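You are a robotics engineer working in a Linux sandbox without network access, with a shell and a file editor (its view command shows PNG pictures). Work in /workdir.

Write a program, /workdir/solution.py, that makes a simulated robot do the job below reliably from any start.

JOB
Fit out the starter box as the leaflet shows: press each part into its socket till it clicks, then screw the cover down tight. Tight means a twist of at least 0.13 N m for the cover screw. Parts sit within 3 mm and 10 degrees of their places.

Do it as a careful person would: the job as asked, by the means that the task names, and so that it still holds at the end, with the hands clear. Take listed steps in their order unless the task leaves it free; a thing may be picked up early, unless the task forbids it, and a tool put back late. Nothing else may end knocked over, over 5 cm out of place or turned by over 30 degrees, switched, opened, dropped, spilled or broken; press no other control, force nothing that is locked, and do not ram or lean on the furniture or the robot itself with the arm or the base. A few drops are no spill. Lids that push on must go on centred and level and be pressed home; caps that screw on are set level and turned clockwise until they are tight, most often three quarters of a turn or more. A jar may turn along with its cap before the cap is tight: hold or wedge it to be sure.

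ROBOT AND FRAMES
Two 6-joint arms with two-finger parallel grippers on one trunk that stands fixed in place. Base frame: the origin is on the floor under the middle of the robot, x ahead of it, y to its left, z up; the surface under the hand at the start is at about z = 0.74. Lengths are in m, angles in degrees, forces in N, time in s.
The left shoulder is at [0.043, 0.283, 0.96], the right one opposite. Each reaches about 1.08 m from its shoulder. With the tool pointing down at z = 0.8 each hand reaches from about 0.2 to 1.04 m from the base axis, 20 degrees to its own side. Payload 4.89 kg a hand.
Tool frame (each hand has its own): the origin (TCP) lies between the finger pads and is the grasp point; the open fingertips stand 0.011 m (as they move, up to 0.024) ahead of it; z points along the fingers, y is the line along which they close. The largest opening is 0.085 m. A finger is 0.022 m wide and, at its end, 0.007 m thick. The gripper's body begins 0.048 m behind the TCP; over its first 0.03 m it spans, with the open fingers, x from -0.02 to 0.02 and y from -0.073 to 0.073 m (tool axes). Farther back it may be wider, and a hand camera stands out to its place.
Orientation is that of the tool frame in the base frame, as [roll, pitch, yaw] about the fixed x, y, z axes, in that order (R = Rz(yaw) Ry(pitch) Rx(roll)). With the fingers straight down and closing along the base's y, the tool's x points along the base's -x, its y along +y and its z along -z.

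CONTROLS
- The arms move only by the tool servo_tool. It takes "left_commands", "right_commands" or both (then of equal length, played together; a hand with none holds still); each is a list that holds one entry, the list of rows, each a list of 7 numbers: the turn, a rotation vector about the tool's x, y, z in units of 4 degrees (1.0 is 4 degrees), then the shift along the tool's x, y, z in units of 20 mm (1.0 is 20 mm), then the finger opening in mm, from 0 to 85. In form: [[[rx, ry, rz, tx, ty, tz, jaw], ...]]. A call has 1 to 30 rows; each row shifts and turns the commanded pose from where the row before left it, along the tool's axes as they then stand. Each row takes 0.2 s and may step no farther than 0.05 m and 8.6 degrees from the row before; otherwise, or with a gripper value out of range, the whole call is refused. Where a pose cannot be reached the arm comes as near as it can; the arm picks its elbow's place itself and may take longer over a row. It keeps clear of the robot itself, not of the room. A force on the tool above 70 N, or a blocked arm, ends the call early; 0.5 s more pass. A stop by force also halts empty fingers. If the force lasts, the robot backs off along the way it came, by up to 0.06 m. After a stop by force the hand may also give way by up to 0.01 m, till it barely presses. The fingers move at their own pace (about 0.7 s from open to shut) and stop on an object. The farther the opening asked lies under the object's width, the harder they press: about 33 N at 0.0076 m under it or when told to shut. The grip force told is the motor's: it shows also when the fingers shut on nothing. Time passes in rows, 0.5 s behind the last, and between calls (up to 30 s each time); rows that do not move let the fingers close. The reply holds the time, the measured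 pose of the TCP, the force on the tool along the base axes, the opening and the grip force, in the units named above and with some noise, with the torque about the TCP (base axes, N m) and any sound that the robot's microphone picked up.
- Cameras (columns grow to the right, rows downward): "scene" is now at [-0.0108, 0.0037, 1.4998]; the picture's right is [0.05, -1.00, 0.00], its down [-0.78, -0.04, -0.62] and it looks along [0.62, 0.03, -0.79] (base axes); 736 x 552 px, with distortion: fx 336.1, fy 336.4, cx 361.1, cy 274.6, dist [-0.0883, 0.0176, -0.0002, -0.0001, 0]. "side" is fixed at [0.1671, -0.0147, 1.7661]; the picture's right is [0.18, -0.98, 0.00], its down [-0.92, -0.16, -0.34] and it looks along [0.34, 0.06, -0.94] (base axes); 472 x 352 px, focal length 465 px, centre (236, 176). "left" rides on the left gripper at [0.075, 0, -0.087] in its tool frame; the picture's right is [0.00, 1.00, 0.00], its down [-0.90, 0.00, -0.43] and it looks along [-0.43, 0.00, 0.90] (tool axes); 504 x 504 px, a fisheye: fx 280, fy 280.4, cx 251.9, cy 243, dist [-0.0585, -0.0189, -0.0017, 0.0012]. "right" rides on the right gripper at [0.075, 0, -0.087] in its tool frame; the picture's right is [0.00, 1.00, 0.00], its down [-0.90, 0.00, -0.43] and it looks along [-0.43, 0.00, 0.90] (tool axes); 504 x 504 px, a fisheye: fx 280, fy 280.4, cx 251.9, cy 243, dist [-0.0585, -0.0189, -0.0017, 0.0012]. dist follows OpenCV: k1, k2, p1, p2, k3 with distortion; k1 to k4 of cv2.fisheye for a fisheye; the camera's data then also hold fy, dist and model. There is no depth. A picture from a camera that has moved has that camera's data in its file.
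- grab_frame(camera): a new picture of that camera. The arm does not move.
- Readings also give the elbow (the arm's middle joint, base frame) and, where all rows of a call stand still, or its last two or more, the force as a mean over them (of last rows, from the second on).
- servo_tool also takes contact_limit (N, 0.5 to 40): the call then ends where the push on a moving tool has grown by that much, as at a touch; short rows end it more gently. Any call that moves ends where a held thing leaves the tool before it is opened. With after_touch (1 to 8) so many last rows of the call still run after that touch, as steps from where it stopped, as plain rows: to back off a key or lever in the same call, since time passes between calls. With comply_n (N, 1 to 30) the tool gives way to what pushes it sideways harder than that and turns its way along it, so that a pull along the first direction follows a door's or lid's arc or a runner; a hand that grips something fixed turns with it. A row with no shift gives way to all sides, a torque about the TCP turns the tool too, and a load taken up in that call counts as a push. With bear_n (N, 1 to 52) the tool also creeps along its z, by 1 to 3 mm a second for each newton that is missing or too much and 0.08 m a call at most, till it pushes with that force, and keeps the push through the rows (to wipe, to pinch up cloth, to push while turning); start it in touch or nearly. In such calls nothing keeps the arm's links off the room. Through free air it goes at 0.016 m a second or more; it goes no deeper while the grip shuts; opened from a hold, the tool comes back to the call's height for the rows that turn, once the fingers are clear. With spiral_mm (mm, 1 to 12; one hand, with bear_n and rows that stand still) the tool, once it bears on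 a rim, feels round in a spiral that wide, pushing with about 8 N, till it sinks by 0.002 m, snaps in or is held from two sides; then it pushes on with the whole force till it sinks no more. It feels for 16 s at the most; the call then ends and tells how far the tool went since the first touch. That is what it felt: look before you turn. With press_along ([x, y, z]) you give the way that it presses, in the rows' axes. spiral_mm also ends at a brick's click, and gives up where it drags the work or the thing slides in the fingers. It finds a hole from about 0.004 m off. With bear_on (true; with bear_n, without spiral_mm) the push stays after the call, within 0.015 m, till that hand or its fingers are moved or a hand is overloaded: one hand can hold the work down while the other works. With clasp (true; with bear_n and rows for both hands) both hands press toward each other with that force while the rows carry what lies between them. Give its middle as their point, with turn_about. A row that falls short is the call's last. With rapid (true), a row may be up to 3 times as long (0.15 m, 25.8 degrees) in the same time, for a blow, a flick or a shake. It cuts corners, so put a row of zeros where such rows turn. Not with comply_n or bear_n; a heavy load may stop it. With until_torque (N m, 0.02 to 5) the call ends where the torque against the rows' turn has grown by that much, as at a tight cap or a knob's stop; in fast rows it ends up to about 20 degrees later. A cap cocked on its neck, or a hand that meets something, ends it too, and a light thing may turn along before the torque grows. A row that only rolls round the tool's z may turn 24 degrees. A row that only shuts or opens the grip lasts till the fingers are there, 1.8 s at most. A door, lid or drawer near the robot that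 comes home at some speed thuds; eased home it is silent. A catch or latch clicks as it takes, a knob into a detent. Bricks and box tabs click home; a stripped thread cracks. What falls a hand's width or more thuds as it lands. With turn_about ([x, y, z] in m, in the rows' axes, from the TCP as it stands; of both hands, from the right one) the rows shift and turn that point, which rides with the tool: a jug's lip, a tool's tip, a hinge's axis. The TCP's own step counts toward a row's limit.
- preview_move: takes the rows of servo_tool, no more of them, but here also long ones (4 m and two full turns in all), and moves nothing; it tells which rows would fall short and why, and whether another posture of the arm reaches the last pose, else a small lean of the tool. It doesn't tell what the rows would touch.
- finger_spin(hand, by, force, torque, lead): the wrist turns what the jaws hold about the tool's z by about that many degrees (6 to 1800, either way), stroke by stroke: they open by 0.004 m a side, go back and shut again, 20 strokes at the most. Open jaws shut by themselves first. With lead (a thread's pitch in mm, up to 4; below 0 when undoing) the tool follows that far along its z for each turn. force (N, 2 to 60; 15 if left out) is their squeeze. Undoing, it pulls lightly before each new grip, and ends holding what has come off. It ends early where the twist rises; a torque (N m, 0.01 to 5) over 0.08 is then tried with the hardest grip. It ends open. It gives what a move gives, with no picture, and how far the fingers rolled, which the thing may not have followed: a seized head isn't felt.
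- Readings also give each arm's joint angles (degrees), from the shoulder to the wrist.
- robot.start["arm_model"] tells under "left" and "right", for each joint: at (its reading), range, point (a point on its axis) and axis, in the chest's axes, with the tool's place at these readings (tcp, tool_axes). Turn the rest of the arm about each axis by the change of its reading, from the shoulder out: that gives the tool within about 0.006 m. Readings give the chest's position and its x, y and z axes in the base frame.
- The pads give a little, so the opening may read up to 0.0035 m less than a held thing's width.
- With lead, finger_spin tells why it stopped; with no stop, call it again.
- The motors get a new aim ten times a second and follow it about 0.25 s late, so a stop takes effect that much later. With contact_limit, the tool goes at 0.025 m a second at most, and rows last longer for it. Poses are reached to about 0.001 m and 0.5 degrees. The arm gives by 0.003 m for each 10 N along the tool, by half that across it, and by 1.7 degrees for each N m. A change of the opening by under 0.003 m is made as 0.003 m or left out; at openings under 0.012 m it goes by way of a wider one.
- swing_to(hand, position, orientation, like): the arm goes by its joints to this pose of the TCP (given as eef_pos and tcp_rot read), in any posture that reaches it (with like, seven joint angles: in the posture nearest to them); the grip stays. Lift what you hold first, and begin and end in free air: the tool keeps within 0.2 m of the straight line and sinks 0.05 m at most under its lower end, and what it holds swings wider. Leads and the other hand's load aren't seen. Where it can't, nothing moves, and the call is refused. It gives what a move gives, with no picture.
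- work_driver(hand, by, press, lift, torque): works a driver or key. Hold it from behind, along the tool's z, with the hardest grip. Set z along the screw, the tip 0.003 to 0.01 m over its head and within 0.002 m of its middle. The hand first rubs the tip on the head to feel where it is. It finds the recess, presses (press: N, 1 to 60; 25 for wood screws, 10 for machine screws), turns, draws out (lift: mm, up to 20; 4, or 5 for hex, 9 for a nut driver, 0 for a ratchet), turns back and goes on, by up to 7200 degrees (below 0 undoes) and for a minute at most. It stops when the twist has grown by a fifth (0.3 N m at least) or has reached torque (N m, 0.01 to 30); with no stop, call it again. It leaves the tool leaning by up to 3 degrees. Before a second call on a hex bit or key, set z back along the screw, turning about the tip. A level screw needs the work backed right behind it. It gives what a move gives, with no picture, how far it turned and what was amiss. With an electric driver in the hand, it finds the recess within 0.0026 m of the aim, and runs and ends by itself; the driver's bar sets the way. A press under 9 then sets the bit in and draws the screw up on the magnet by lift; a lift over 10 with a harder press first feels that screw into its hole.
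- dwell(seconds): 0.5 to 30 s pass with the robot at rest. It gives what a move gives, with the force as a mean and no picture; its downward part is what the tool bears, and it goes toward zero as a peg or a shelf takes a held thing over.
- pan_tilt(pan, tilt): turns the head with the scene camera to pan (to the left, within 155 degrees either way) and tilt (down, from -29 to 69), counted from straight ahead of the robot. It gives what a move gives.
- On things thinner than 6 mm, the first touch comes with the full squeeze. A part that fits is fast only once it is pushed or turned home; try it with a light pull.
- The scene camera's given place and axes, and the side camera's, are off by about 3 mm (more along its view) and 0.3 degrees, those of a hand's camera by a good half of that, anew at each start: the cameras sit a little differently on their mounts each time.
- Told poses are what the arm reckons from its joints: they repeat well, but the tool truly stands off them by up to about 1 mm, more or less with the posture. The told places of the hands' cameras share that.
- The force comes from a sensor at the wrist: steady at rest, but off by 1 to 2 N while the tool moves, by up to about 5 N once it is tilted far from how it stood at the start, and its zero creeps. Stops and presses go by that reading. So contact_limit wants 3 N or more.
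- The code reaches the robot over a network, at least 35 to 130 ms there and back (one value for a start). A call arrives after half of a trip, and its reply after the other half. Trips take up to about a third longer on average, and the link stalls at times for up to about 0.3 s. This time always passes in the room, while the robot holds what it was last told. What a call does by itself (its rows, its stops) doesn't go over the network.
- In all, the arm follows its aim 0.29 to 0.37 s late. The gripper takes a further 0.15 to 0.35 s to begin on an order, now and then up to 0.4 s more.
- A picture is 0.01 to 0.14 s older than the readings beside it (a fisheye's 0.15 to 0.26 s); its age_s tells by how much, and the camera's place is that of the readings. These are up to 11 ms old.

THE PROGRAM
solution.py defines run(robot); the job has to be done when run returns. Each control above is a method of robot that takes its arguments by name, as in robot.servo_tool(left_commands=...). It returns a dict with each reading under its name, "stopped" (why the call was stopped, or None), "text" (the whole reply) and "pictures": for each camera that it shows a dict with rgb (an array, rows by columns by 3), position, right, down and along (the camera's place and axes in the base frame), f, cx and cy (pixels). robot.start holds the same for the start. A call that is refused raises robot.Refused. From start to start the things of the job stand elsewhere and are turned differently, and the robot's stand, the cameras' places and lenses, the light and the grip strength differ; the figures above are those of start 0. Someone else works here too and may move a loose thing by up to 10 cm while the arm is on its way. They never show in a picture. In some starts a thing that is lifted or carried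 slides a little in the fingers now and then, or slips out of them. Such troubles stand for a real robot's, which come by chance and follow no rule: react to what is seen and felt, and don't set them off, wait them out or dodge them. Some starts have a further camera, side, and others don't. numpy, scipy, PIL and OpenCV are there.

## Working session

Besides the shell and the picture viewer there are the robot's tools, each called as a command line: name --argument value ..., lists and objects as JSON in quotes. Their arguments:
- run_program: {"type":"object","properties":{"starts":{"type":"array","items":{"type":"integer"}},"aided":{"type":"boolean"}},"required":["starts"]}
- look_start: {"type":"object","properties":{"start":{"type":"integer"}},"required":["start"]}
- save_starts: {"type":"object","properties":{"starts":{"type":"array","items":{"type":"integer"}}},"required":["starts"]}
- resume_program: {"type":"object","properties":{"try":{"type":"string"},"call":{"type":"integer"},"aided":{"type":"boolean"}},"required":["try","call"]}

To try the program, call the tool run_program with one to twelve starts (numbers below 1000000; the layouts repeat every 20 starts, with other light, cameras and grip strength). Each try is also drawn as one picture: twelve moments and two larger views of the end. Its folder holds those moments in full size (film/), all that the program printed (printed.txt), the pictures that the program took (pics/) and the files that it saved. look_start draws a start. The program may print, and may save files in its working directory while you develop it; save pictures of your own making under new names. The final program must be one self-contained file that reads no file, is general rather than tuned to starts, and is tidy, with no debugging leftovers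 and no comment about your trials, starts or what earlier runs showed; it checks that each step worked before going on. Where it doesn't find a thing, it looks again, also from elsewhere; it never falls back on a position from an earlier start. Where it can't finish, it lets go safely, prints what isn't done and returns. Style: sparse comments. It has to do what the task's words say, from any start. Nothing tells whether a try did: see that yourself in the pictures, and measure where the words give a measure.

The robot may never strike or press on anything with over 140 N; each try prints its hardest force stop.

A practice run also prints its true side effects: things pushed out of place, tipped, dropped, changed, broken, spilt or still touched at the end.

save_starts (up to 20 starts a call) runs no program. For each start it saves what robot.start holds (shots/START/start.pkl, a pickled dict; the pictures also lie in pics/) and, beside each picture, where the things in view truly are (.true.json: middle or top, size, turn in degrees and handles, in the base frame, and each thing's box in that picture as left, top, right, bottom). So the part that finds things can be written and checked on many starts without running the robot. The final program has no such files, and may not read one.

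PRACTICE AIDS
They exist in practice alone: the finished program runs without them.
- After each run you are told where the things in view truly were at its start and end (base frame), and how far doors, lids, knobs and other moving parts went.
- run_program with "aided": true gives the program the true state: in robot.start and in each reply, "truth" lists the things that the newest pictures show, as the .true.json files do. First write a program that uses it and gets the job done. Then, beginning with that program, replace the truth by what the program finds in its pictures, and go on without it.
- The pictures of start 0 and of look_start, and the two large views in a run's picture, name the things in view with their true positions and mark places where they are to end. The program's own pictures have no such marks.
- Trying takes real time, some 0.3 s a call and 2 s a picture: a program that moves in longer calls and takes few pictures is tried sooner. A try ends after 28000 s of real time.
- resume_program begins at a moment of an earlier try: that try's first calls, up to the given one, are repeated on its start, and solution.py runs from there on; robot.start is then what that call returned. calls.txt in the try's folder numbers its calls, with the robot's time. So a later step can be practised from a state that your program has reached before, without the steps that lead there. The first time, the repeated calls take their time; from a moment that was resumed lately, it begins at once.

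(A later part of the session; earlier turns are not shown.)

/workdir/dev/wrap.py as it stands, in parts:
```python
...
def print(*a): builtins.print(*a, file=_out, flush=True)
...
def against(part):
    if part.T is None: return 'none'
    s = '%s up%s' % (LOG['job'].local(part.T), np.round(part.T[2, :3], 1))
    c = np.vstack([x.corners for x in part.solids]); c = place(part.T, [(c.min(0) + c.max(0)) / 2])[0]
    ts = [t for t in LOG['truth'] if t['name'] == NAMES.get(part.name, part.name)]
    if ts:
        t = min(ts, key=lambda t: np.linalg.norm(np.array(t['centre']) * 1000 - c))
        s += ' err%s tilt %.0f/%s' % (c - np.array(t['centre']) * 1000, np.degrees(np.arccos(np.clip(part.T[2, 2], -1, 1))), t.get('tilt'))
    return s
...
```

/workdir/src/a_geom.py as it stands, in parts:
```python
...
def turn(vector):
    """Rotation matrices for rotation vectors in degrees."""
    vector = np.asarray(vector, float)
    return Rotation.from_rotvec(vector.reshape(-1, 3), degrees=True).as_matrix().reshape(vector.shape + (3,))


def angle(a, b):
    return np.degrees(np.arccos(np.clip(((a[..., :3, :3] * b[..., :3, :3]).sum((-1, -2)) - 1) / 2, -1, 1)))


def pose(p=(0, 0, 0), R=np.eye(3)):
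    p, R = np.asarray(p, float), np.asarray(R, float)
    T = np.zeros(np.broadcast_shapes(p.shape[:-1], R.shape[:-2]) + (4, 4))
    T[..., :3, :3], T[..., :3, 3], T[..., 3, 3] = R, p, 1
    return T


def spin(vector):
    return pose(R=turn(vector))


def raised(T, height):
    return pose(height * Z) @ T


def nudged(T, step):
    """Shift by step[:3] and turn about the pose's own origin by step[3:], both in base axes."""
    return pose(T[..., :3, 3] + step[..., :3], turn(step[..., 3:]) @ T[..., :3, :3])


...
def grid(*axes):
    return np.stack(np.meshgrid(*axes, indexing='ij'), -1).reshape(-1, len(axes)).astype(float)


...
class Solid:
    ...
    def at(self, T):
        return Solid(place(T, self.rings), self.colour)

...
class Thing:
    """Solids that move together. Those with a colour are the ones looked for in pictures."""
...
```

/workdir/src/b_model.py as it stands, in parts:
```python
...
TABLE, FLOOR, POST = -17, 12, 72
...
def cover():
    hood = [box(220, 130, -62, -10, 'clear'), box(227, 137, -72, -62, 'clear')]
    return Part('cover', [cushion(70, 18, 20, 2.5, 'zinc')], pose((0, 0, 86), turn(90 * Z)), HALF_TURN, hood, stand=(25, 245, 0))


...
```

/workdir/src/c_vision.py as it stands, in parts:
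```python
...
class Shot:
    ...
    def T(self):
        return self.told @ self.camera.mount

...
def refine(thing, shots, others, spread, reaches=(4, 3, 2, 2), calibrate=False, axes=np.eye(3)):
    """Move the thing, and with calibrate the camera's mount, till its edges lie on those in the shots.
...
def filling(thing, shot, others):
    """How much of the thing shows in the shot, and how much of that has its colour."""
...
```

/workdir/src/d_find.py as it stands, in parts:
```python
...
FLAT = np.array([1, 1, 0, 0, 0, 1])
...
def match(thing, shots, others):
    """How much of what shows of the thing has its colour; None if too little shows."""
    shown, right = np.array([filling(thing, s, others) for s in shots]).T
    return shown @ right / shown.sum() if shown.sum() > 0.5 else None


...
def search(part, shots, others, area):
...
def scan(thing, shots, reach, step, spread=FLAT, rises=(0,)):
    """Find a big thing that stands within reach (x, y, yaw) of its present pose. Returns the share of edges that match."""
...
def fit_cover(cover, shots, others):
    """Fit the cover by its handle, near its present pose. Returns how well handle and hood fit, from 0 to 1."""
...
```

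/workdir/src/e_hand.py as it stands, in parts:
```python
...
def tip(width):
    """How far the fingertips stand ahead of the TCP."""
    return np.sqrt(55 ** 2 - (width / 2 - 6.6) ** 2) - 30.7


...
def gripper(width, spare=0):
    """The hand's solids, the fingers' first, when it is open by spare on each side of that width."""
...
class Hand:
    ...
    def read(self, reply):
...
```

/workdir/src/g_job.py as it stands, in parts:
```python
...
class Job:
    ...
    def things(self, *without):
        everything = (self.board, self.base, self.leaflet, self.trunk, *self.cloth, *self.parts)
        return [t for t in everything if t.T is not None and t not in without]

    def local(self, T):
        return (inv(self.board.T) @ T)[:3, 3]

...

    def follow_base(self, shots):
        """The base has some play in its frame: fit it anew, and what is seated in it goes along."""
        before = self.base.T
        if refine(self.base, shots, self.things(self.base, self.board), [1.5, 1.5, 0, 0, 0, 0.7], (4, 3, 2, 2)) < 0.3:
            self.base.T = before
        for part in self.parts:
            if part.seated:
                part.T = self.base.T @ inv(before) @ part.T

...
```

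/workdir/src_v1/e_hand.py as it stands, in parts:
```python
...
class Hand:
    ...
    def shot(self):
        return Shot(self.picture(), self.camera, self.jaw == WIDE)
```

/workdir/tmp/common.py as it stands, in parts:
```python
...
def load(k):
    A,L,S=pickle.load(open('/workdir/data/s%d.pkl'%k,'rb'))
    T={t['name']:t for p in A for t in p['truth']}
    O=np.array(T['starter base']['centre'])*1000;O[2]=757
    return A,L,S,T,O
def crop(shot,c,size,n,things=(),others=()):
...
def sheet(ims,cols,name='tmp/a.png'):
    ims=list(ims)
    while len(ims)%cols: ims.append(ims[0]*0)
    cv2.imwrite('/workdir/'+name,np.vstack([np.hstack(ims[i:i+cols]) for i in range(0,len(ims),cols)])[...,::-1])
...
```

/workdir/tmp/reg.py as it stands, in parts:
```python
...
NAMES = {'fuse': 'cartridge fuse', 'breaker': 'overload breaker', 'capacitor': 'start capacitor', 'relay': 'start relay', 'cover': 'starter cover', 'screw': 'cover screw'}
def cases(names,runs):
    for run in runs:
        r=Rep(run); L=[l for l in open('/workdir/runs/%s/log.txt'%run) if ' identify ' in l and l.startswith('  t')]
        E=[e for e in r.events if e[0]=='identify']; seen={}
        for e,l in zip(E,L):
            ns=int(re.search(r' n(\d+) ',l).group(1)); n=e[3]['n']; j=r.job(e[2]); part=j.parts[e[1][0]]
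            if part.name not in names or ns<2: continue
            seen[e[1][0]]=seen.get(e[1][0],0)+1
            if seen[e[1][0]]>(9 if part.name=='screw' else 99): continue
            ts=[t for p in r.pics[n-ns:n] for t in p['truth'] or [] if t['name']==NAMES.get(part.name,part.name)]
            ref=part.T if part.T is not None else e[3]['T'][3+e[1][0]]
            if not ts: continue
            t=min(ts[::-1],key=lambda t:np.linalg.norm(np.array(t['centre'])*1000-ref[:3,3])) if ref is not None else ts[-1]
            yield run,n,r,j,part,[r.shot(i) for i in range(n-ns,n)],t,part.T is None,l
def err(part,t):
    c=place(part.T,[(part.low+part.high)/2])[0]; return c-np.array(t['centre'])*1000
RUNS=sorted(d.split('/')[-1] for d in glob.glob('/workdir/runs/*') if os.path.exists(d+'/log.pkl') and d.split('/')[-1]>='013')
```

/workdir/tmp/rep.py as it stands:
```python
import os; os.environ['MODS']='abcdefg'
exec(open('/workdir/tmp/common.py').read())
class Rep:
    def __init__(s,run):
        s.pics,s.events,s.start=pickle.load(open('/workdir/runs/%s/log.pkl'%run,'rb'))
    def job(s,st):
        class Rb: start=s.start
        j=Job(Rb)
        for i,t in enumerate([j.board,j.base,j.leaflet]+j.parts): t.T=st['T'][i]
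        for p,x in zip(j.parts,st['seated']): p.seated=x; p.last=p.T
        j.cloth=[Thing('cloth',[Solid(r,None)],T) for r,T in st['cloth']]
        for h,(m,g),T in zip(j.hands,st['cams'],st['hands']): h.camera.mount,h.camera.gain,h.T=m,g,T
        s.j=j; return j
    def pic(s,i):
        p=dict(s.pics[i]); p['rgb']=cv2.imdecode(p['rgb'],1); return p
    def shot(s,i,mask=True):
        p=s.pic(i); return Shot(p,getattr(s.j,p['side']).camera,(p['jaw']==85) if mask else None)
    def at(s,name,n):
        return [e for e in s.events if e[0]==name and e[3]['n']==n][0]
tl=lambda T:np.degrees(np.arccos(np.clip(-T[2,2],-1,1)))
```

```bash
cd /workdir && cat > tmp/t32.py <<'E'
exec(open('/workdir/tmp/reg.py').read())
for run,n,r,j,part,shots,t,wide,l in cases(['cover'],['015_start13']):
    if n!=8: continue
    c=np.array(t['centre'])*1000+31*Z; T=pose(c,turn(t.get('yaw')*Z))
    print(t, j.local(T))
    part.T=T; ims=[crop(s,c-30*Z,320,400,[part]) for s in shots]
    part.T=T; print('true start',fit_cover(part,shots,j.things(part)), (part.T-T)[:3,3])
    start=j.board.T@pose((25,245,72)); part.T=start
    print('scan',scan(part, shots, (104, 104, 90), 8, FLAT, (TABLE, 0, 14, 28)), (part.T-T)[:3,3],angle(part.T,T))
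    ims+=[crop(s,c-30*Z,320,400,[part]) for s in shots]
    print(fit_cover(part,shots,j.things(part)), (part.T-T)[:3,3])
    sheet(ims,4)
    break
E
time python tmp/t32.py
```

```text
{'name': 'starter cover', 'centre': [0.67, 0.34, 0.798], 'size': [0.227, 0.137, 0.082], 'yaw': 0.0, 'tilt': 0, 'foot_top_z': [0.757, 0.839]} [ 22.73 243.73  72.14]
true start 0.19378305104146223 [-0.03 -0.05  1.95]
scan 0.38003531203073965 [ 0.9   1.15 -0.14] 0.20707177130945528
0.19331507615318075 [-0.04 -0.05  1.95]
real	0m28.938s
user	0m50.075s
sys	0m1.513s
```

View /workdir/tmp/a.png

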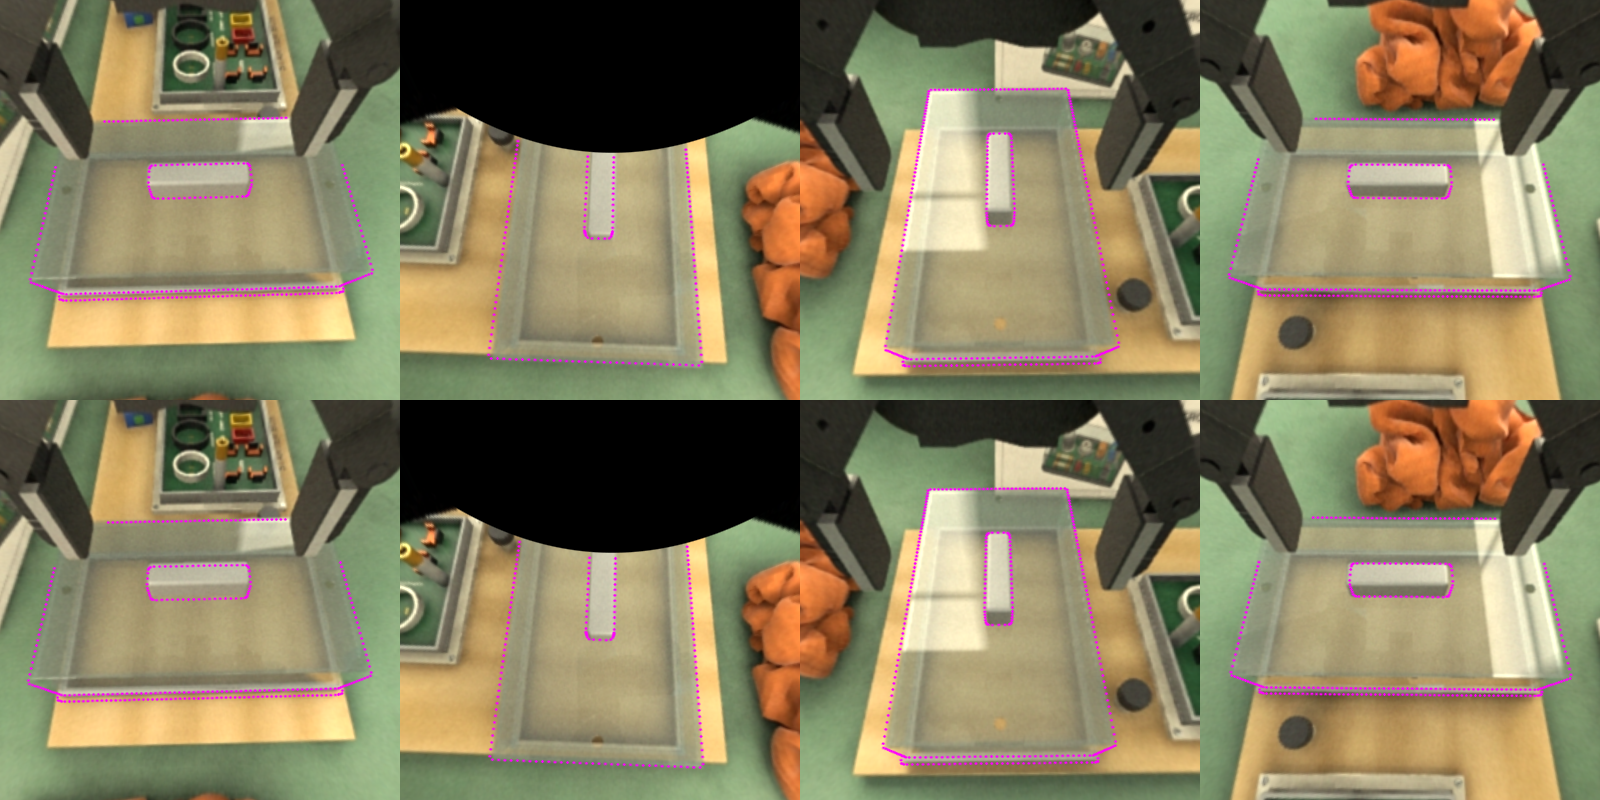

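```bash
cd /workdir && cat > tmp/t33.py <<'E'
exec(open('/workdir/tmp/reg.py').read())
import resource
def parts(cover,shots,others):
    handle, results = cover.body, []
    for handle.T in cover.T @ pose(grid([-5, 0, 5], [-4, 0, 4], [-4, 0, 5, 10])):
        share = refine(handle, shots, others, [3, 3, 3, 1, 1, 2], (5, 4, 3, 2, 2))
        m=(match(handle, shots, others) or 0)
        results.append((share * m,share,m, handle.T))
    q,s,m, cover.T = max(results, key=lambda r: r[0])
    return np.round([s,m,refine(cover, shots, others, [0.1, 0.1, 0.1, 2, 2, 0.5], (4, 3, 2))],2)
half=int(sys.argv[1])
for run in RUNS[half::2]:
    r=Rep(run)
    for run,n,r,j,part,shots,t,wide,l in cases(['cover'],[run]):
        c=np.array(t['centre'])*1000+31*Z; T=pose(c,turn(t.get('yaw')*Z))
        if t.get('tilt'): continue
        part.T=T; p=parts(part,shots,j.things(part)); print(run,n,'true',p,(part.T-T)[:3,3].round(1),flush=True)
    e=[e for e in r.events if e[0]=='survey'][0]; j=r.job(e[3]); part=j.cover
    for rng,y in ((range(12,16),-60),(range(16,20),-330)):
        shots=[r.shot(i) for i in rng]; part.T=j.board.T@pose((25,y,72))
        s=scan(part, shots, (104, 104, 90), 8, FLAT, (TABLE, 0, 14, 28))
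        print(run,'false %.2f'%s,parts(part,shots,j.things(part)),resource.getrusage(0).ru_maxrss//1000,flush=True)
E
export OMP_NUM_THREADS=1 OPENBLAS_NUM_THREADS=1; (timeout 570 python tmp/t33.py 0 > tmp/o1 2>&1 & timeout 570 python tmp/t33.py 1 > tmp/o2 2>&1; wait); cat tmp/o1 tmp/o2 | sort -k3,3 -k1,1
```

```text
013_start2 false 0.07 [0.21 0.35 0.12] 417
013_start3 false 0.08 [0.3  0.31 0.11] 381
013_start1 false 0.12 [0.23 0.57 0.12] 238
015_start12 false 0.12 [0.14 0.38 0.1 ] 473
014_start8 false 0.13 [0.25 0.55 0.14] 417
014_start8 false 0.13 [0.28 0.3  0.13] 417
015_start13 false 0.13 [0.27 0.31 0.13] 417
014_start5 false 0.14 [0.3  0.25 0.16] 381
014_start9 false 0.14 [0.34 0.26 0.16] 473
015_start11 false 0.14 [0.29 0.16 0.14] 417
013_start1 false 0.15 [0.29 0.25 0.15] 249
014_start6 false 0.15 [0.34 0.22 0.14] 417
015_start16 false 0.15 [0.25 0.23 0.14] 417
013_start0 false 0.16 [0.19 0.17 0.11] 304
013_start0 false 0.16 [0.21 0.52 0.14] 304
013_start2 false 0.16 [0.43 0.26 0.18] 417
014_start5 false 0.16 [0.42 0.26 0.15] 381
014_start7 false 0.16 [0.32 0.26 0.15] 473
013_start3 false 0.17 [0.28 0.65 0.16] 381
014_start6 false 0.17 [0.41 0.25 0.18] 417
014_start9 false 0.17 [0.39 0.29 0.18] 473
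015_start11 false 0.17 [0.32 0.1  0.15] 417
015_start12 false 0.17 [0.32 0.76 0.14] 473
015_start13 false 0.17 [0.32 0.17 0.21] 417
015_start15 false 0.17 [0.34 0.21 0.16] 473
015_start15 false 0.17 [0.34 0.34 0.24] 473
014_start4 false 0.18 [0.37 0.27 0.15] 417
014_start7 false 0.18 [0.37 0.22 0.17] 473
015_start16 false 0.19 [0.41 0.24 0.18] 417
014_start4 false 0.22 [0.4  0.24 0.24] 417
013_start0 165 true [0.69 0.85 0.54] [-0.1  0.  -1. ]
013_start0 170 true [0.69 0.87 0.57] [-0.1 -0.1 -1.1]
013_start0 175 true [0.65 0.87 0.53] [-0.3 -0.1 -1. ]
013_start0 180 true [0.65 0.86 0.54] [-0.2 -0.  -1. ]
013_start0 185 true [0.68 0.86 0.54] [-0.2 -0.1 -1. ]
013_start0 190 true [0.71 0.83 0.55] [-0.3  0.  -1. ]
013_start0 195 true [0.65 0.86 0.52] [-0.2 -0.1 -0.9]
013_start0 200 true [0.66 0.89 0.55] [-0.1  0.  -1.1]
013_start0 205 true [0.67 0.88 0.53] [-0.3  0.1 -1. ]
013_start0 8 true [0.59 0.94 0.51] [-0.2 -0.3 -1. ]
013_start1 155 true [0.58 0.89 0.53] [-0.1  0.8 -1.8]
013_start1 8 true [0.59 0.95 0.5 ] [ 0.1  1.  -2. ]
013_start2 153 true [0.71 0.87 0.5 ] [ 0.3  0.6 -0.9]
013_start2 8 true [0.63 0.95 0.49] [ 0.3  0.6 -0.9]
013_start3 153 true [0.69 0.88 0.54] [-0.3  0.5 -1.5]
013_start3 8 true [0.6  0.94 0.51] [-0.1  0.2 -1.7]
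014_start4 141 true [0.68 0.91 0.46] [ 0.1  0.1 -0.9]
014_start4 146 true [0.71 0.9  0.54] [-0.1  0.  -0.6]
014_start4 150 true [0.65 0.96 0.53] [-0.2 -0.  -0.8]
014_start4 154 true [0.73 0.91 0.52] [ 0.   0.1 -0.7]
014_start4 8 true [0.64 0.96 0.51] [ 0.1 -0.1 -1.1]
014_start5 128 true [0.66 0.9  0.55] [-0.   0.6 -1.6]
014_start5 133 true [0.71 0.8  0.55] [-0.6  0.  -0.1]
014_start5 8 true [0.62 0.96 0.5 ] [-0.1  0.5 -1.7]
014_start6 141 true [0.65 0.87 0.46] [-0.3 -0.2 -1.2]
014_start6 146 true [0.69 0.74 0.53] [ 0.6 -0.5 -0.4]
014_start6 8 true [0.58 0.94 0.48] [-0.4 -0.4 -1.4]
014_start7 189 true [0.66 0.81 0.47] [ 0.5  0.4 -0.9]
014_start7 194 true [0.7  0.85 0.53] [-0.2  0.5 -0.7]
014_start7 8 true [0.6  0.77 0.49] [ 0.1  0.3 -0.8]
014_start8 136 true [0.65 0.88 0.52] [-0.6  0.2 -1. ]
014_start8 141 true [0.73 0.78 0.51] [-0.7  0.4 -0.2]
014_start8 145 true [0.6  0.89 0.52] [-0.4  0.4 -0.6]
014_start8 149 true [0.65 0.85 0.54] [-0.7  0.3 -0.3]
014_start8 153 true [0.   0.   0.42] [ 5.6 -3.2  0.5]
014_start8 156 true [0.66 0.82 0.46] [-1.9  1.7  1.4]
014_start8 158 true [0.   0.   0.41] [ 2.6 -3.1 -2. ]
014_start8 162 true [0.76 0.83 0.39] [ 2.6 -4.8 -5.1]
014_start8 165 true [0.34 0.   0.43] [ 2.2 -2.7 -2.7]
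014_start8 169 true [0.64 0.86 0.55] [-0.8  0.3 -0.5]
014_start8 173 true [0.52 0.   0.37] [ 3.2 -5.9 -6.2]
014_start8 176 true [0.64 0.84 0.48] [-1.1  1.2  0.5]
014_start8 180 true [0.72 0.79 0.51] [-0.6  0.5 -0.3]
014_start8 184 true [0.58 0.89 0.47] [-0.4  0.5 -0.4]
014_start8 188 true [0.63 0.88 0.54] [-0.8  0.2 -0.3]
014_start8 192 true [0.72 0.77 0.51] [-0.5  0.1 -0.2]
014_start8 8 true [0.6  0.95 0.56] [-0.4  0.5 -1.6]
014_start9 147 true [0.69 0.87 0.44] [ 0.4  0.8 -1. ]
014_start9 152 true [0.7  0.85 0.52] [-0.7 -0.8 -1. ]
014_start9 8 true [0.6  0.96 0.48] [ 0.6  0.6 -1.1]
015_start11 184 true [0.73 0.79 0.44] [ 0.3  0.2 -0.8]
015_start11 189 true [0.69 0.88 0.48] [-0.5  0.1 -1.1]
015_start11 8 true [0.56 0.84 0.47] [ 0.4 -0.1 -1.2]
015_start12 167 true [0.6  0.86 0.44] [-0.   1.1 -0.6]
015_start12 172 true [0.71 0.72 0.54] [-0.  -0.3 -0.2]
015_start12 8 true [0.58 0.93 0.5 ] [-0.  1. -1.]
015_start13 8 true [0.48 0.7  0.34] [-0.  -0.   1.9]
015_start15 8 true [0.55 0.94 0.47] [ 0.5  0.1 -1.6]
015_start16 218 true [0.7  0.88 0.55] [ 0.3  1.2 -0.8]
015_start16 223 true [0.71 0.85 0.51] [-0.3  0.5  0.1]
015_start16 8 true [0.56 0.95 0.5 ] [ 0.2  1.3 -1. ]
```

```bash
cd /workdir && grep -h -E "weak|MISSING" runs/01[345]*/log.txt | cut -c1-110 | sort | head -50; cat > tmp/t35.py <<'E'
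exec(open('/workdir/tmp/reg.py').read())
out=[];S=[]
for run in RUNS:
    r=Rep(run)
    for e in r.events:
        if e[0]!='follow_base': continue
        n=e[3]['n']; p=r.pics[n-1]
        if not p['held']: continue
        j=r.job(e[2]); hand=getattr(j,p['side'])
        exp=p['tool']@inv(p['hold'])
        part=min([q for q in j.parts if q.name==p['held'] and q.T is not None],key=lambda q:np.linalg.norm((q.T-exp)[:3,3]))
        got=part.T; part.T=exp
        ts=[t for t in p['truth'] or [] if t['name']==NAMES.get(part.name,part.name)]
        t=min(ts,key=lambda t:np.linalg.norm(err(part,t))) if ts else None
        sh=refine(j.base,[r.shot(n-1)],j.things(j.base,j.board),[1.5,1.5,0,0,0,0.7],(4,3,2,2)); S.append(sh)
        tilt=np.degrees(np.arccos(abs(exp[2,2])))
        if t is None or np.linalg.norm(err(part,t))>2.2 or abs(min(t.get('tilt',0),180-t.get('tilt',0))-tilt)>2.5 and part.name!='fuse' or sh<0.42:
            print(run,n,part.name,'base %.2f'%sh,t and err(part,t).round(1),'tilt %.0f/%s'%(tilt,t and t.get('tilt')),'got',(got-exp)[:3,3].round(1))
        out.append((run,n,j.parts.index(part),t))
print(len(S),np.percentile(S,[0,2,5,25,50,100]))
pickle.dump(out,open('tmp/holds.pkl','wb'))
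E
OMP_NUM_THREADS=1 python tmp/t35.py
```

```text
013_start0 95 breaker base 0.56 [-1.8  1.2 -0.1] tilt 0/0 got [0. 0. 0.]
013_start0 117 air switch base 0.60 [0.1 1.  0.1] tilt 0/4 got [0. 0. 0.]
013_start0 123 air switch base 0.57 [-0.2  1.  -0.6] tilt 0/4 got [0. 0. 0.]
013_start0 212 screw base 0.00 [ 0.   0.4 -1.3] tilt 0/0 got [0. 0. 0.]
013_start0 218 screw base 0.00 [ 0.   0.9 -0.4] tilt 0/1 got [0. 0. 0.]
013_start1 162 screw base 0.00 [ 0.1  0.8 -1.8] tilt 0/1 got [0. 0. 0.]
013_start1 168 screw base 0.00 [0.6 0.2 0.5] tilt 0/0 got [0. 0. 0.]
013_start2 149 surge module base 0.46 [-0.2 -0.5  7.5] tilt 0/0 got [0. 0. 0.]
013_start2 160 screw base 0.00 [-0.2  0.4 -0.5] tilt 0/0 got [0. 0. 0.]
013_start3 105 air switch base 0.67 [ 0.1  1.2 -0.6] tilt 0/4 got [0. 0. 0.]
013_start3 111 air switch base 0.68 [ 0.3  0.8 -0.2] tilt 0/3 got [0. 0. 0.]
013_start3 160 screw base 0.00 [-0.2  0.3 -1.7] tilt 0/1 got [0. 0. 0.]
013_start3 166 screw base 0.00 [-0.1 -5.7  3. ] tilt 1/25 got [0. 0. 0.]
014_start4 160 screw base 0.00 [ 0.5 -0.5 -0.2] tilt 0/1 got [0. 0. 0.]
014_start4 175 screw base 0.00 [ 0.9 -0.1 -0. ] tilt 0/1 got [0. 0. 0.]
014_start5 139 screw base 0.00 [ 0.5 -0.3 -0.8] tilt 0/1 got [0. 0. 0.]
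014_start5 154 screw base 0.00 [-0.3  0.4  0.3] tilt 0/1 got [0. 0. 0.]
014_start6 95 air switch base 0.68 [ 1.7  0.3 -1.5] tilt 0/4 got [0. 0. 0.]
014_start6 152 screw base 0.00 [ 0.1 -0.6 -1.2] tilt 0/1 got [0. 0. 0.]
014_start6 167 screw base 0.00 [ 0.1 -0.9  2.7] tilt 0/0 got [0. 0. 0.]
014_start7 57 fuse base 0.41 [0.4 0.6 2.5] tilt 90/16 got [0. 0. 0.]
014_start7 68 green jumper base 0.38 [0.4 0.3 0. ] tilt 0/1 got [0. 0. 0.]
014_start7 92 yellow jumper base 0.34 [ 0.1 -0.7  0.1] tilt 0/0 got [0. 0. 0.]
014_start7 103 red jumper base 0.40 [-0.2  0.1  0.4] tilt 0/1 got [0. 0. 0.]
014_start7 205 screw base 0.00 [-0.2  0.2  0.6] tilt 0/1 got [0. 0. 0.]
014_start7 221 screw base 0.00 [-0.2 -3.5  1.1] tilt 0/3 got [0. 0. 0.]
014_start8 91 air switch base 0.60 [-4.1  5.8 -1. ] tilt 0/0 got [0. 0. 0.]
014_start8 97 air switch base 0.60 [ 0.9  0.5 -0.5] tilt 0/3 got [0. 0. 0.]
014_start8 198 screw base 0.00 [ 0.6 -0.4 -0.9] tilt 0/0 got [0. 0. 0.]
014_start8 213 screw base 0.00 [ 0.5  0.1 -0.5] tilt 0/0 got [0. 0. 0.]
014_start9 158 screw base 0.00 [ 0.2  0.1 -1.1] tilt 0/0 got [0. 0. 0.]
014_start9 173 screw base 0.00 [-0.7 -1.   0. ] tilt 0/1 got [0. 0. 0.]
015_start11 130 air switch base 0.68 [-0.1  0.4 -2.1] tilt 0/4 got [0. 0. 0.]
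015_start11 195 screw base 0.00 [-0.5 -0.7 -0.7] tilt 0/1 got [0. 0. 0.]
015_start11 210 screw base 0.00 [-0.5  0.6 -1.3] tilt 0/0 got [0. 0. 0.]
015_start12 159 surge module base 0.47 [-0.1  0.1  3.9] tilt 0/4 got [ 0.3 -0.4 -4. ]
015_start12 178 screw base 0.00 [-0.   1.2 -0.4] tilt 0/0 got [0. 0. 0.]
015_start12 193 screw base 0.00 [-0.2  0.  -0.1] tilt 0/1 got [0. 0. 0.]
015_start15 247 air switch base 0.62 [0.7 0.8 4. ] tilt 0/5 got [0. 0. 0.]
015_start15 253 air switch base 0.28 [ 0.6  0.4 -0.4] tilt 0/0 got [0. 0. 0.]
015_start15 259 air switch base 0.27 [ 0.7 -0.3  0. ] tilt 0/0 got [0. 0. 0.]
015_start15 270 capacitor base 0.23 [-0.4  9.1 23.8] tilt 0/24 got [0. 0. 0.]
015_start15 291 capacitor base 0.20 [-0.8  0.9 -0.6] tilt 0/0 got [0. 0. 0.]
015_start15 307 capacitor base 0.25 [-0.4  0.3  0.7] tilt 0/1 got [0. 0. 0.]
015_start15 313 capacitor base 0.23 [-0.5  0.2 -0.1] tilt 0/1 got [0. 0. 0.]
015_start16 229 screw base 0.00 [-0.   0.4 -0.4] tilt 0/0 got [0. 0. 0.]
015_start16 244 screw base 0.00 [-0.1 -0.7  0.7] tilt 0/0 got [0. 0. 0.]
184 [0.   0.   0.   0.48 0.59 0.72]
```

```bash
cd /workdir && cat > tmp/t36.py <<'E'
exec(open('/workdir/tmp/reg.py').read())
H=pickle.load(open('tmp/holds.pkl','rb')); half=int(sys.argv[1]); cur=None
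for run,n,k,t in H:
    if RUNS.index(run)%2!=half or t is None: continue
    if cur!=run: r=Rep(run); cur=run
    e=r.at('follow_base',n); p=r.pics[n-1]; j=r.job(e[2]); hand=getattr(j,p['side']); part=j.parts[k]
    expected=p['tool']@inv(p['hold']); T=p['tool']; part.T=expected; e0=err(part,t)
    ev=[x for x in r.events if x[0]=='grip' and x[3]['n']<n][-1]
    L=[l for l in open('runs/%s/log.txt'%run) if ' choose ' in l and int(re.search(r'#(\d+)',l).group(1))<n]; w=int(re.search(r'choose w(\d+)',L[-1]).group(1))
    shots=[Shot(r.pic(n-1),hand.camera)]; fingers=Thing('fingers', gripper(w, 0.5)[:4], T); res=[]; t0=time.time()
    pads=T@pose((0,0,tip(w)-6))
    for slide,swing in grid(np.arange(0,28,3),[0,-10,10,-20,20,-30,30]):
        part.T=pads@spin(swing*Y)@inv(pads)@raised(expected,-slide)
        sh=refine(part, shots, [fingers], [0.3, 0.5, 1.5, 1, 3, 1], (3, 2, 2), axes=T[:3, :3])
        res.append((sh,filling(part,shots[0],[fingers])[1],slide,swing,part.T))
    b=max(res,key=lambda x:x[0]*np.sqrt(x[1])); part.T=b[4]; e1=err(part,t)
    print(run,n,'%-13s'%part.name,'exp %.2f %.2f'%res[0][:2],'best %.2f %.2f s%2d r%3d'%b[:4],'gain %.2f'%(b[0]*b[1]**.5-res[0][0]*res[0][1]**.5),'e %.1f>%.1f'%(np.linalg.norm(e0),np.linalg.norm(e1)),'tilt %.0f>%.0f/%s'%(np.degrees(np.arccos(abs(expected[2,2]))),np.degrees(np.arccos(abs(b[4][2,2]))),t.get('tilt')),'%.1fs'%(time.time()-t0),flush=True)
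E
export OMP_NUM_THREADS=1; (timeout 570 python tmp/t36.py 0 > tmp/o1 2>&1 & timeout 570 python tmp/t36.py 1 > tmp/o2 2>&1; wait); cat tmp/o1 tmp/o2 | wc -l; cat tmp/o1 tmp/o2 | python -c "
import sys,re
L=[(float(re.search(r'gain (\S+)',l).group(1)),float(re.search(r' e (\S+)>',l).group(1)),l) for l in sys.stdin if 'gain' in l]
for g,e,l in sorted(L,reverse=True):
    if g>0.06 or e>2.2: print(l,end='')"
```

```text
10
```

```bash
cd /workdir && cat tmp/o1 tmp/o2
```

```text
Traceback (most recent call last):
  File "/workdir/tmp/t36.py", line 8, in <module>
    ev=[x for x in r.events if x[0]=='grip' and x[3]['n']<n][-1]
       ~~~~~~~~~~~~~~~~~~~~~~~~~~~~~~~~~~~~~~~~~~~~~~~~~~~~~^^^^
IndexError: list index out of range
Traceback (most recent call last):
  File "/workdir/tmp/t36.py", line 8, in <module>
    ev=[x for x in r.events if x[0]=='grip' and x[3]['n']<n][-1]
       ~~~~~~~~~~~~~~~~~~~~~~~~~~~~~~~~~~~~~~~~~~~~~~~~~~~~~^^^^
IndexError: list index out of range
```

```bash
cd /workdir && sed -i '/    ev=\[x for/d' tmp/t36.py; cat > tmp/f36.py <<'E'
import sys,re
L=[(float(re.search(r'gain (\S+)',l).group(1)),float(re.search(r' e (\S+)>',l).group(1)),l) for l in sys.stdin if 'gain' in l]
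for g,e,l in sorted(L,reverse=True):
    if g>0.06 or e>2.2: print(l,end='')
E
export OMP_NUM_THREADS=1; (timeout 570 python tmp/t36.py 0 > tmp/o1 2>&1 & timeout 570 python tmp/t36.py 1 > tmp/o2 2>&1; wait); cat tmp/o1 tmp/o2 | wc -l; cat tmp/o1 tmp/o2 | python tmp/f36.py
```

```text
184
013_start3 166 screw         exp 0.34 0.66 best 0.89 0.86 s 3 r-30 gain 0.55 e 6.4>2.1 tilt 1>29/25 0.3s
013_start2 149 surge module  exp 0.30 0.84 best 0.66 0.94 s 6 r  0 gain 0.37 e 7.5>0.9 tilt 0>1/0 0.3s
015_start12 159 surge module  exp 0.29 0.86 best 0.64 0.93 s 3 r  0 gain 0.35 e 3.9>0.4 tilt 0>3/4 0.4s
015_start15 270 capacitor     exp 0.18 0.41 best 0.55 0.65 s27 r 20 gain 0.34 e 25.5>1.8 tilt 0>21/24 0.5s
015_start16 229 screw         exp 0.42 0.56 best 0.66 0.60 s 0 r-30 gain 0.20 e 0.6>3.3 tilt 0>31/0 0.4s
013_start1 168 screw         exp 0.45 0.76 best 0.64 0.83 s 0 r-30 gain 0.19 e 0.8>2.2 tilt 0>30/0 0.3s
014_start7 57 fuse          exp 0.37 0.30 best 0.54 0.45 s 3 r 20 gain 0.16 e 2.6>3.1 tilt 90>68/16 0.6s
015_start11 195 screw         exp 0.47 0.67 best 0.66 0.69 s 0 r-30 gain 0.16 e 1.1>2.9 tilt 0>31/1 0.4s
013_start2 54 yellow jumper exp 0.61 0.85 best 0.77 0.84 s 3 r-10 gain 0.15 e 1.0>2.4 tilt 0>0/1 0.3s
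015_start15 73 yellow jumper exp 0.60 0.79 best 0.76 0.81 s 3 r-10 gain 0.15 e 0.8>3.3 tilt 0>1/0 0.3s
014_start9 139 surge module  exp 0.67 0.94 best 0.81 0.93 s 0 r-10 gain 0.13 e 0.6>3.4 tilt 0>0/0 0.4s
015_start16 106 red jumper    exp 0.62 0.87 best 0.74 0.85 s 3 r-10 gain 0.11 e 1.6>2.0 tilt 0>1/0 0.3s
014_start9 158 screw         exp 0.55 0.54 best 0.65 0.62 s 6 r-30 gain 0.10 e 1.1>7.9 tilt 0>31/0 0.4s
014_start4 133 surge module  exp 0.67 0.88 best 0.79 0.88 s 0 r-10 gain 0.10 e 0.3>2.6 tilt 0>1/0 0.3s
014_start5 120 surge module  exp 0.67 0.93 best 0.76 0.94 s 0 r-10 gain 0.09 e 1.0>2.2 tilt 0>1/0 0.4s
014_start7 119 breaker       exp 0.51 0.82 best 0.60 0.82 s 3 r  0 gain 0.08 e 2.1>1.2 tilt 0>2/0 0.4s
014_start9 48 green jumper  exp 0.60 0.73 best 0.70 0.71 s 3 r-10 gain 0.08 e 1.2>3.7 tilt 0>0/1 0.3s
014_start5 65 red jumper    exp 0.61 0.84 best 0.70 0.84 s 0 r-10 gain 0.08 e 1.0>0.8 tilt 0>1/0 0.3s
014_start8 59 yellow jumper exp 0.65 0.57 best 0.75 0.57 s 3 r-10 gain 0.08 e 0.9>3.3 tilt 0>0/1 0.4s
014_start5 154 screw         exp 0.60 0.82 best 0.68 0.85 s 0 r-30 gain 0.08 e 0.6>2.9 tilt 0>30/1 0.4s
013_start3 74 red jumper    exp 0.65 0.75 best 0.75 0.73 s 3 r-10 gain 0.08 e 0.4>2.6 tilt 0>1/0 0.3s
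014_start6 167 screw         exp 0.54 0.84 best 0.61 0.86 s 0 r-20 gain 0.07 e 2.9>1.5 tilt 0>17/0 0.4s
014_start9 173 screw         exp 0.59 0.76 best 0.65 0.81 s 3 r-10 gain 0.07 e 1.2>2.0 tilt 0>10/1 0.4s
015_start16 244 screw         exp 0.55 0.83 best 0.62 0.85 s 0 r-30 gain 0.07 e 1.0>3.8 tilt 0>31/0 0.4s
015_start15 253 air switch    exp 0.38 0.69 best 0.46 0.71 s12 r-30 gain 0.07 e 0.8>15.2 tilt 0>29/0 0.6s
015_start13 64 yellow jumper exp 0.59 0.59 best 0.68 0.59 s 3 r-10 gain 0.07 e 0.8>3.3 tilt 0>1/1 0.3s
014_start7 181 surge module  exp 0.69 0.92 best 0.77 0.93 s 0 r-10 gain 0.07 e 0.7>2.8 tilt 0>0/0 0.4s
013_start3 47 green jumper  exp 0.56 0.79 best 0.64 0.77 s 0 r-10 gain 0.07 e 0.7>0.6 tilt 0>4/1 0.3s
015_start12 193 screw         exp 0.54 0.79 best 0.62 0.76 s 3 r-30 gain 0.07 e 0.3>3.8 tilt 0>30/1 0.4s
014_start8 91 air switch    exp 0.41 0.44 best 0.47 0.42 s 6 r-30 gain 0.04 e 7.2>10.4 tilt 0>30/0 0.6s
015_start15 247 air switch    exp 0.39 0.41 best 0.44 0.39 s 0 r 10 gain 0.03 e 4.2>2.3 tilt 0>10/5 0.6s
014_start7 221 screw         exp 0.47 0.62 best 0.52 0.61 s 0 r-10 gain 0.03 e 3.7>3.5 tilt 0>7/3 0.4s
014_start6 95 air switch    exp 0.51 0.55 best 0.51 0.55 s 0 r  0 gain 0.00 e 2.3>2.3 tilt 0>2/4 0.6s
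```

```bash
cd /workdir && cat > tmp/t37.py <<'E'
exec(open('/workdir/tmp/reg.py').read())
H=pickle.load(open('tmp/holds.pkl','rb')); cur=None
for run,n,k,t in H:
    if not(k>10 or run=='015_start15' and n>240 or run=='014_start7' and 50<n<110): continue
    if cur!=run: r=Rep(run); cur=run
    e=r.at('follow_base',n); p=r.pics[n-1]; j=r.job(e[2]); shots=[r.shot(n-1)]
    tb=[x for x in p['truth'] if x['name']=='starter base']; tc=[x for x in p['truth'] if x['name']=='starter cover']
    if not tb: continue
    c=np.array(tb[0]['centre'])*1000-36*Z; before=j.base.T; o=j.things(j.base,j.board,j.cover); yaw=lambda T:np.degrees(np.arctan2(T[1,0],T[0,0]))
    sh=refine(j.base,shots,o,[1.5,1.5,0,0,0,0.7],(4,3,2,2)); s='%s %d %d before %s yaw %.1f/%s | %.2f %s %.1f'%(run,n,k,(before[:3,3]-c).round(1),yaw(before),tb[0]['yaw'],sh,(j.base.T[:3,3]-c).round(1),yaw(j.base.T))
    if k>10: s+=' | cover %s'%((j.cover.T[:3,3]-c)[:2].round(1))
    if sh<0.4:
        t0=time.time(); res=[]
        for j.base.T in nudged(before, grid(range(-16,17,8), range(-16,17,8), [0],[0],[0],[-4,0,4])):
            res.append((refine(j.base, shots, o, [4,4,2,1,1,2], (6,5,4,3,2,2)), j.base.T))
        b,T=max(res,key=lambda r:r[0]); s+=' || %.2f %s %.1f tilt %.1f/%s %.0fs'%(b,(T[:3,3]-c).round(1),yaw(T),np.degrees(np.arccos(T[2,2])),tb[0].get('tilt'),time.time()-t0)
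    print(s,flush=True)
E
OMP_NUM_THREADS=1 python tmp/t37.py
```

```text
013_start0 212 11 before [-1.3  0.5  0.1] yaw 0.3/-90.0 | 0.33 [-1.7 -0.7  0.1] 0.4 | cover [-1.3  0.5] || 0.41 [-0.5 -5.2 -3.1] 0.3 tilt 0.3/0 6s
013_start0 218 12 before [-1.3  0.5  0.1] yaw 0.3/-90.0 | 0.24 [-1.9  0.4  0.1] 0.1 | cover [-1.3  0.5] || 0.29 [-2.2  3.6 -0.5] 0.3 tilt 1.8/0 8s
013_start1 162 11 before [-0.1 -0.  -0.3] yaw 0.1/-90.0 | 0.34 [ 0.   0.8 -0.3] 0.4 | cover [-0.1 -0. ] || 0.36 [-0.2  1.4 -0.9] 0.5 tilt 1.7/0 6s
013_start1 168 12 before [-0.1 -0.  -0.3] yaw 0.1/-90.0 | 0.21 [-0.5 -0.5 -0.3] 0.3 | cover [-0.1 -0. ] || 0.26 [-1.1 -0.8  1.5] 0.2 tilt 2.0/0 6s
013_start2 160 11 before [-0.4  0.3 -0. ] yaw 0.2/-90.0 | 0.24 [-1.   0.6 -0. ] -0.2 | cover [-0.4  0.3] || 0.30 [-0.7 -3.4  2.4] 0.0 tilt 3.2/0 7s
013_start3 160 11 before [-1.1 -0.5  0.2] yaw -0.0/-90.0 | 0.23 [-1.3  1.6  0.2] -0.2 | cover [-1.1 -0.5] || 0.29 [ 2.  -1.5 -4.1] -0.7 tilt 0.9/0 7s
013_start3 166 11 before [ -0.1 -76.5 -42.8] yaw -0.0/-89.0 | 0.13 [ -0.5 -75.8 -42.8] -0.0 | cover [ -0.1 -76.5] || 0.18 [ -2.3 -90.4 -42.3] 4.3 tilt 2.3/25 6s
014_start4 160 11 before [ 0.2 -0.5  0.1] yaw -0.1/-90.0 | 0.31 [-0.2 -0.4  0.1] -0.1 | cover [ 0.  -0.9] || 0.35 [-1.3 -3.9 -0.7] -0.5 tilt 3.3/0 7s
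014_start4 175 12 before [ 0.2 -0.5  0.1] yaw -0.1/-90.0 | 0.32 [-1.  -1.1  0.1] -0.1 | cover [ 0.  -0.9] || 0.35 [-1.3 -1.3  1.5] -0.2 tilt 0.8/0 7s
014_start5 139 11 before [-0.6 -0.1  0.5] yaw 0.1/-90.0 | 0.26 [-0.8  0.3  0.5] 0.2 | cover [-0.6 -1. ] || 0.28 [-1.3 -2.6  0.4] 0.0 tilt 2.8/0 7s
014_start5 154 12 before [-0.6 -0.1  0.5] yaw 0.1/-90.0 | 0.27 [-2.4 -1.1  0.5] 0.0 | cover [-0.6 -1. ] || 0.29 [-2.3  5.8  2. ] -0.1 tilt 2.6/0 6s
014_start6 152 11 before [-0.6  0.   0.3] yaw 0.2/-90.0 | 0.25 [-1.   1.5  0.3] 0.2 | cover [ 0.6 -0.5] || 0.33 [-3.4  9.4  2.9] 0.2 tilt 0.8/0 7s
014_start6 167 12 before [-0.6  0.   0.3] yaw 0.2/-90.0 | 0.26 [-1.6 -1.   0.3] 0.4 | cover [ 0.6 -0.5] || 0.28 [3.7 2.6 6.1] 0.1 tilt 2.1/0 6s
014_start7 57 1 before [-0.1 -1.4 -4.3] yaw 0.2/-90.0 | 0.41 [ 1.2 -1.5 -4.3] 0.3
014_start7 68 2 before [ 1.2 -1.5 -4.3] yaw 0.3/-90.0 | 0.38 [-0.1 -1.9 -4.3] 0.3 || 0.70 [-0.2  1.6 -0.7] 0.2 tilt 1.9/2 7s
014_start7 92 3 before [-0.1 -1.9 -4.3] yaw 0.3/-90.0 | 0.34 [-0.3 -2.  -4.3] 0.5 || 0.43 [ 0.7  2.9 -2.8] -0.9 tilt 0.9/2 7s
014_start7 103 4 before [-0.3 -1.  -3.3] yaw 0.5/-90.0 | 0.40 [-0.1  0.5 -3.3] 0.4
014_start7 205 11 before [ 0.7  0.5 -0.3] yaw 0.3/-90.0 | 0.34 [-0.2  0.2 -0.3] -0.1 | cover [0.8 0.5] || 0.42 [-0.1  0.2 -0.1] 0.1 tilt 1.1/0 3s
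014_start7 221 11 before [ 0.7  0.5 -3.3] yaw 0.3/-90.0 | 0.32 [ 1.1  2.1 -3.3] 0.2 | cover [0.8 0.5] || 0.34 [ 1.   2.4 -3.8] -0.0 tilt 0.6/2 4s
014_start8 198 11 before [-1.   0.1  0.2] yaw 0.1/-90.0 | 0.23 [-1.7  1.1  0.2] -0.3 | cover [-0.5  0.1] || 0.28 [3.2 0.9 0.8] 0.5 tilt 2.7/0 8s
014_start8 213 12 before [-1.   0.1  0.2] yaw 0.1/-90.0 | 0.21 [-2.3  1.6  0.2] 1.0 | cover [-0.5  0.1] || 0.32 [-3.5  6.1  0.7] 0.7 tilt 0.8/0 6s
014_start9 158 11 before [ 0.3 -0.7 -0.6] yaw -0.0/-90.0 | 0.29 [ 0.6  0.1 -0.6] -0.1 | cover [-1.7 -1.8] || 0.30 [ 1.2 -0.2 -2. ] -0.3 tilt 0.8/0 7s
014_start9 173 12 before [ 0.3 -0.7 -0.6] yaw -0.0/-90.0 | 0.31 [ 0.1 -1.3 -0.6] -0.2 | cover [-1.7 -1.8] || 0.35 [-4.5  1.7  1.6] -0.4 tilt 1.3/0 6s
015_start11 195 11 before [ 0.8 -0.5 -0.8] yaw -0.2/-90.0 | 0.24 [-1.2 -1.3 -0.8] -1.0 | cover [-0.5 -0.9] || 0.41 [-3.2 -4.5  1.9] -0.0 tilt 0.6/0 6s
015_start11 210 12 before [-0.2  0.5 -0.8] yaw -0.2/-90.0 | 0.20 [-0.1 -0.2 -0.8] 0.0 | cover [-1.5  0.1] || 0.27 [-2.7 -9.6  0.1] -0.4 tilt 0.6/0 6s
015_start12 178 11 before [0.  0.5 0.2] yaw 0.2/-90.0 | 0.30 [-0.4  0.5  0.2] 0.3 | cover [-0.  -0.3] || 0.32 [-2.  -5.   2.1] 0.2 tilt 1.8/0 5s
015_start12 193 12 before [0.  1.5 0.2] yaw 0.2/-90.0 | 0.25 [-0.3  1.4  0.2] -0.2 | cover [-0.   0.7] || 0.34 [-3.   4.3  2. ] 0.0 tilt 0.5/0 6s
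015_start15 241 5 before [-1.2  0.3  0. ] yaw 0.1/-90.0 | 0.42 [ 0.3 -0.1  0. ] -0.1
015_start15 247 6 before [ 0.3 -0.1  0. ] yaw -0.1/-90.0 | 0.62 [-0.9  0.9  0. ] -0.0
015_start15 253 6 before [-2.9  0.9 -4. ] yaw -0.0/-90.0 | 0.28 [-1.1  0.4 -4. ] 0.2 || 0.47 [ 3.6  0.8 -0.4] 0.3 tilt 2.8/3 8s
015_start15 259 6 before [-0.9  0.9 -3. ] yaw -0.0/-90.0 | 0.27 [-0.6  0.2 -3. ] 0.2 || 0.44 [4.6 0.8 0.5] 0.3 tilt 2.7/3 8s
015_start15 270 7 before [-9.9 -0.1 -4. ] yaw -0.0/-90.0 | 0.23 [-11.1   0.1  -4. ] 0.4 || 0.38 [-1.4  1.  -0.3] -0.8 tilt 3.0/3 6s
015_start15 291 7 before [-8.9  0.9 -4. ] yaw -0.0/-90.0 | 0.20 [-8.9  0.4 -4. ] -1.2 || 0.61 [ 1.4  0.6 -0.6] 0.0 tilt 3.1/3 8s
015_start15 307 7 before [-8.9  0.9 -4. ] yaw -0.0/-90.0 | 0.25 [-9.5  0.1 -4. ] 0.2 || 0.65 [ 1.6  0.5 -0.1] 0.1 tilt 3.6/3 8s
015_start15 313 7 before [-7.9  0.9 -4. ] yaw -0.0/-90.0 | 0.23 [-6.4  1.7 -4. ] -1.2 || 0.44 [ 1.3 -1.5 -2. ] -0.1 tilt 2.5/3 8s
015_start16 229 11 before [0.2 1.2 0.7] yaw -0.0/-90.0 | 0.22 [0.1 1.7 0.7] -0.1 | cover [-0.3  0.5] || 0.27 [-0.3  1.9  2.7] 0.3 tilt 1.7/0 7s
015_start16 244 12 before [0.2 0.2 0.7] yaw -0.0/-90.0 | 0.17 [0.4 0.5 0.7] -0.3 | cover [-0.3 -0.5] || 0.35 [-3.1  5.6  3.2] 0.1 tilt 0.2/0 6s
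```

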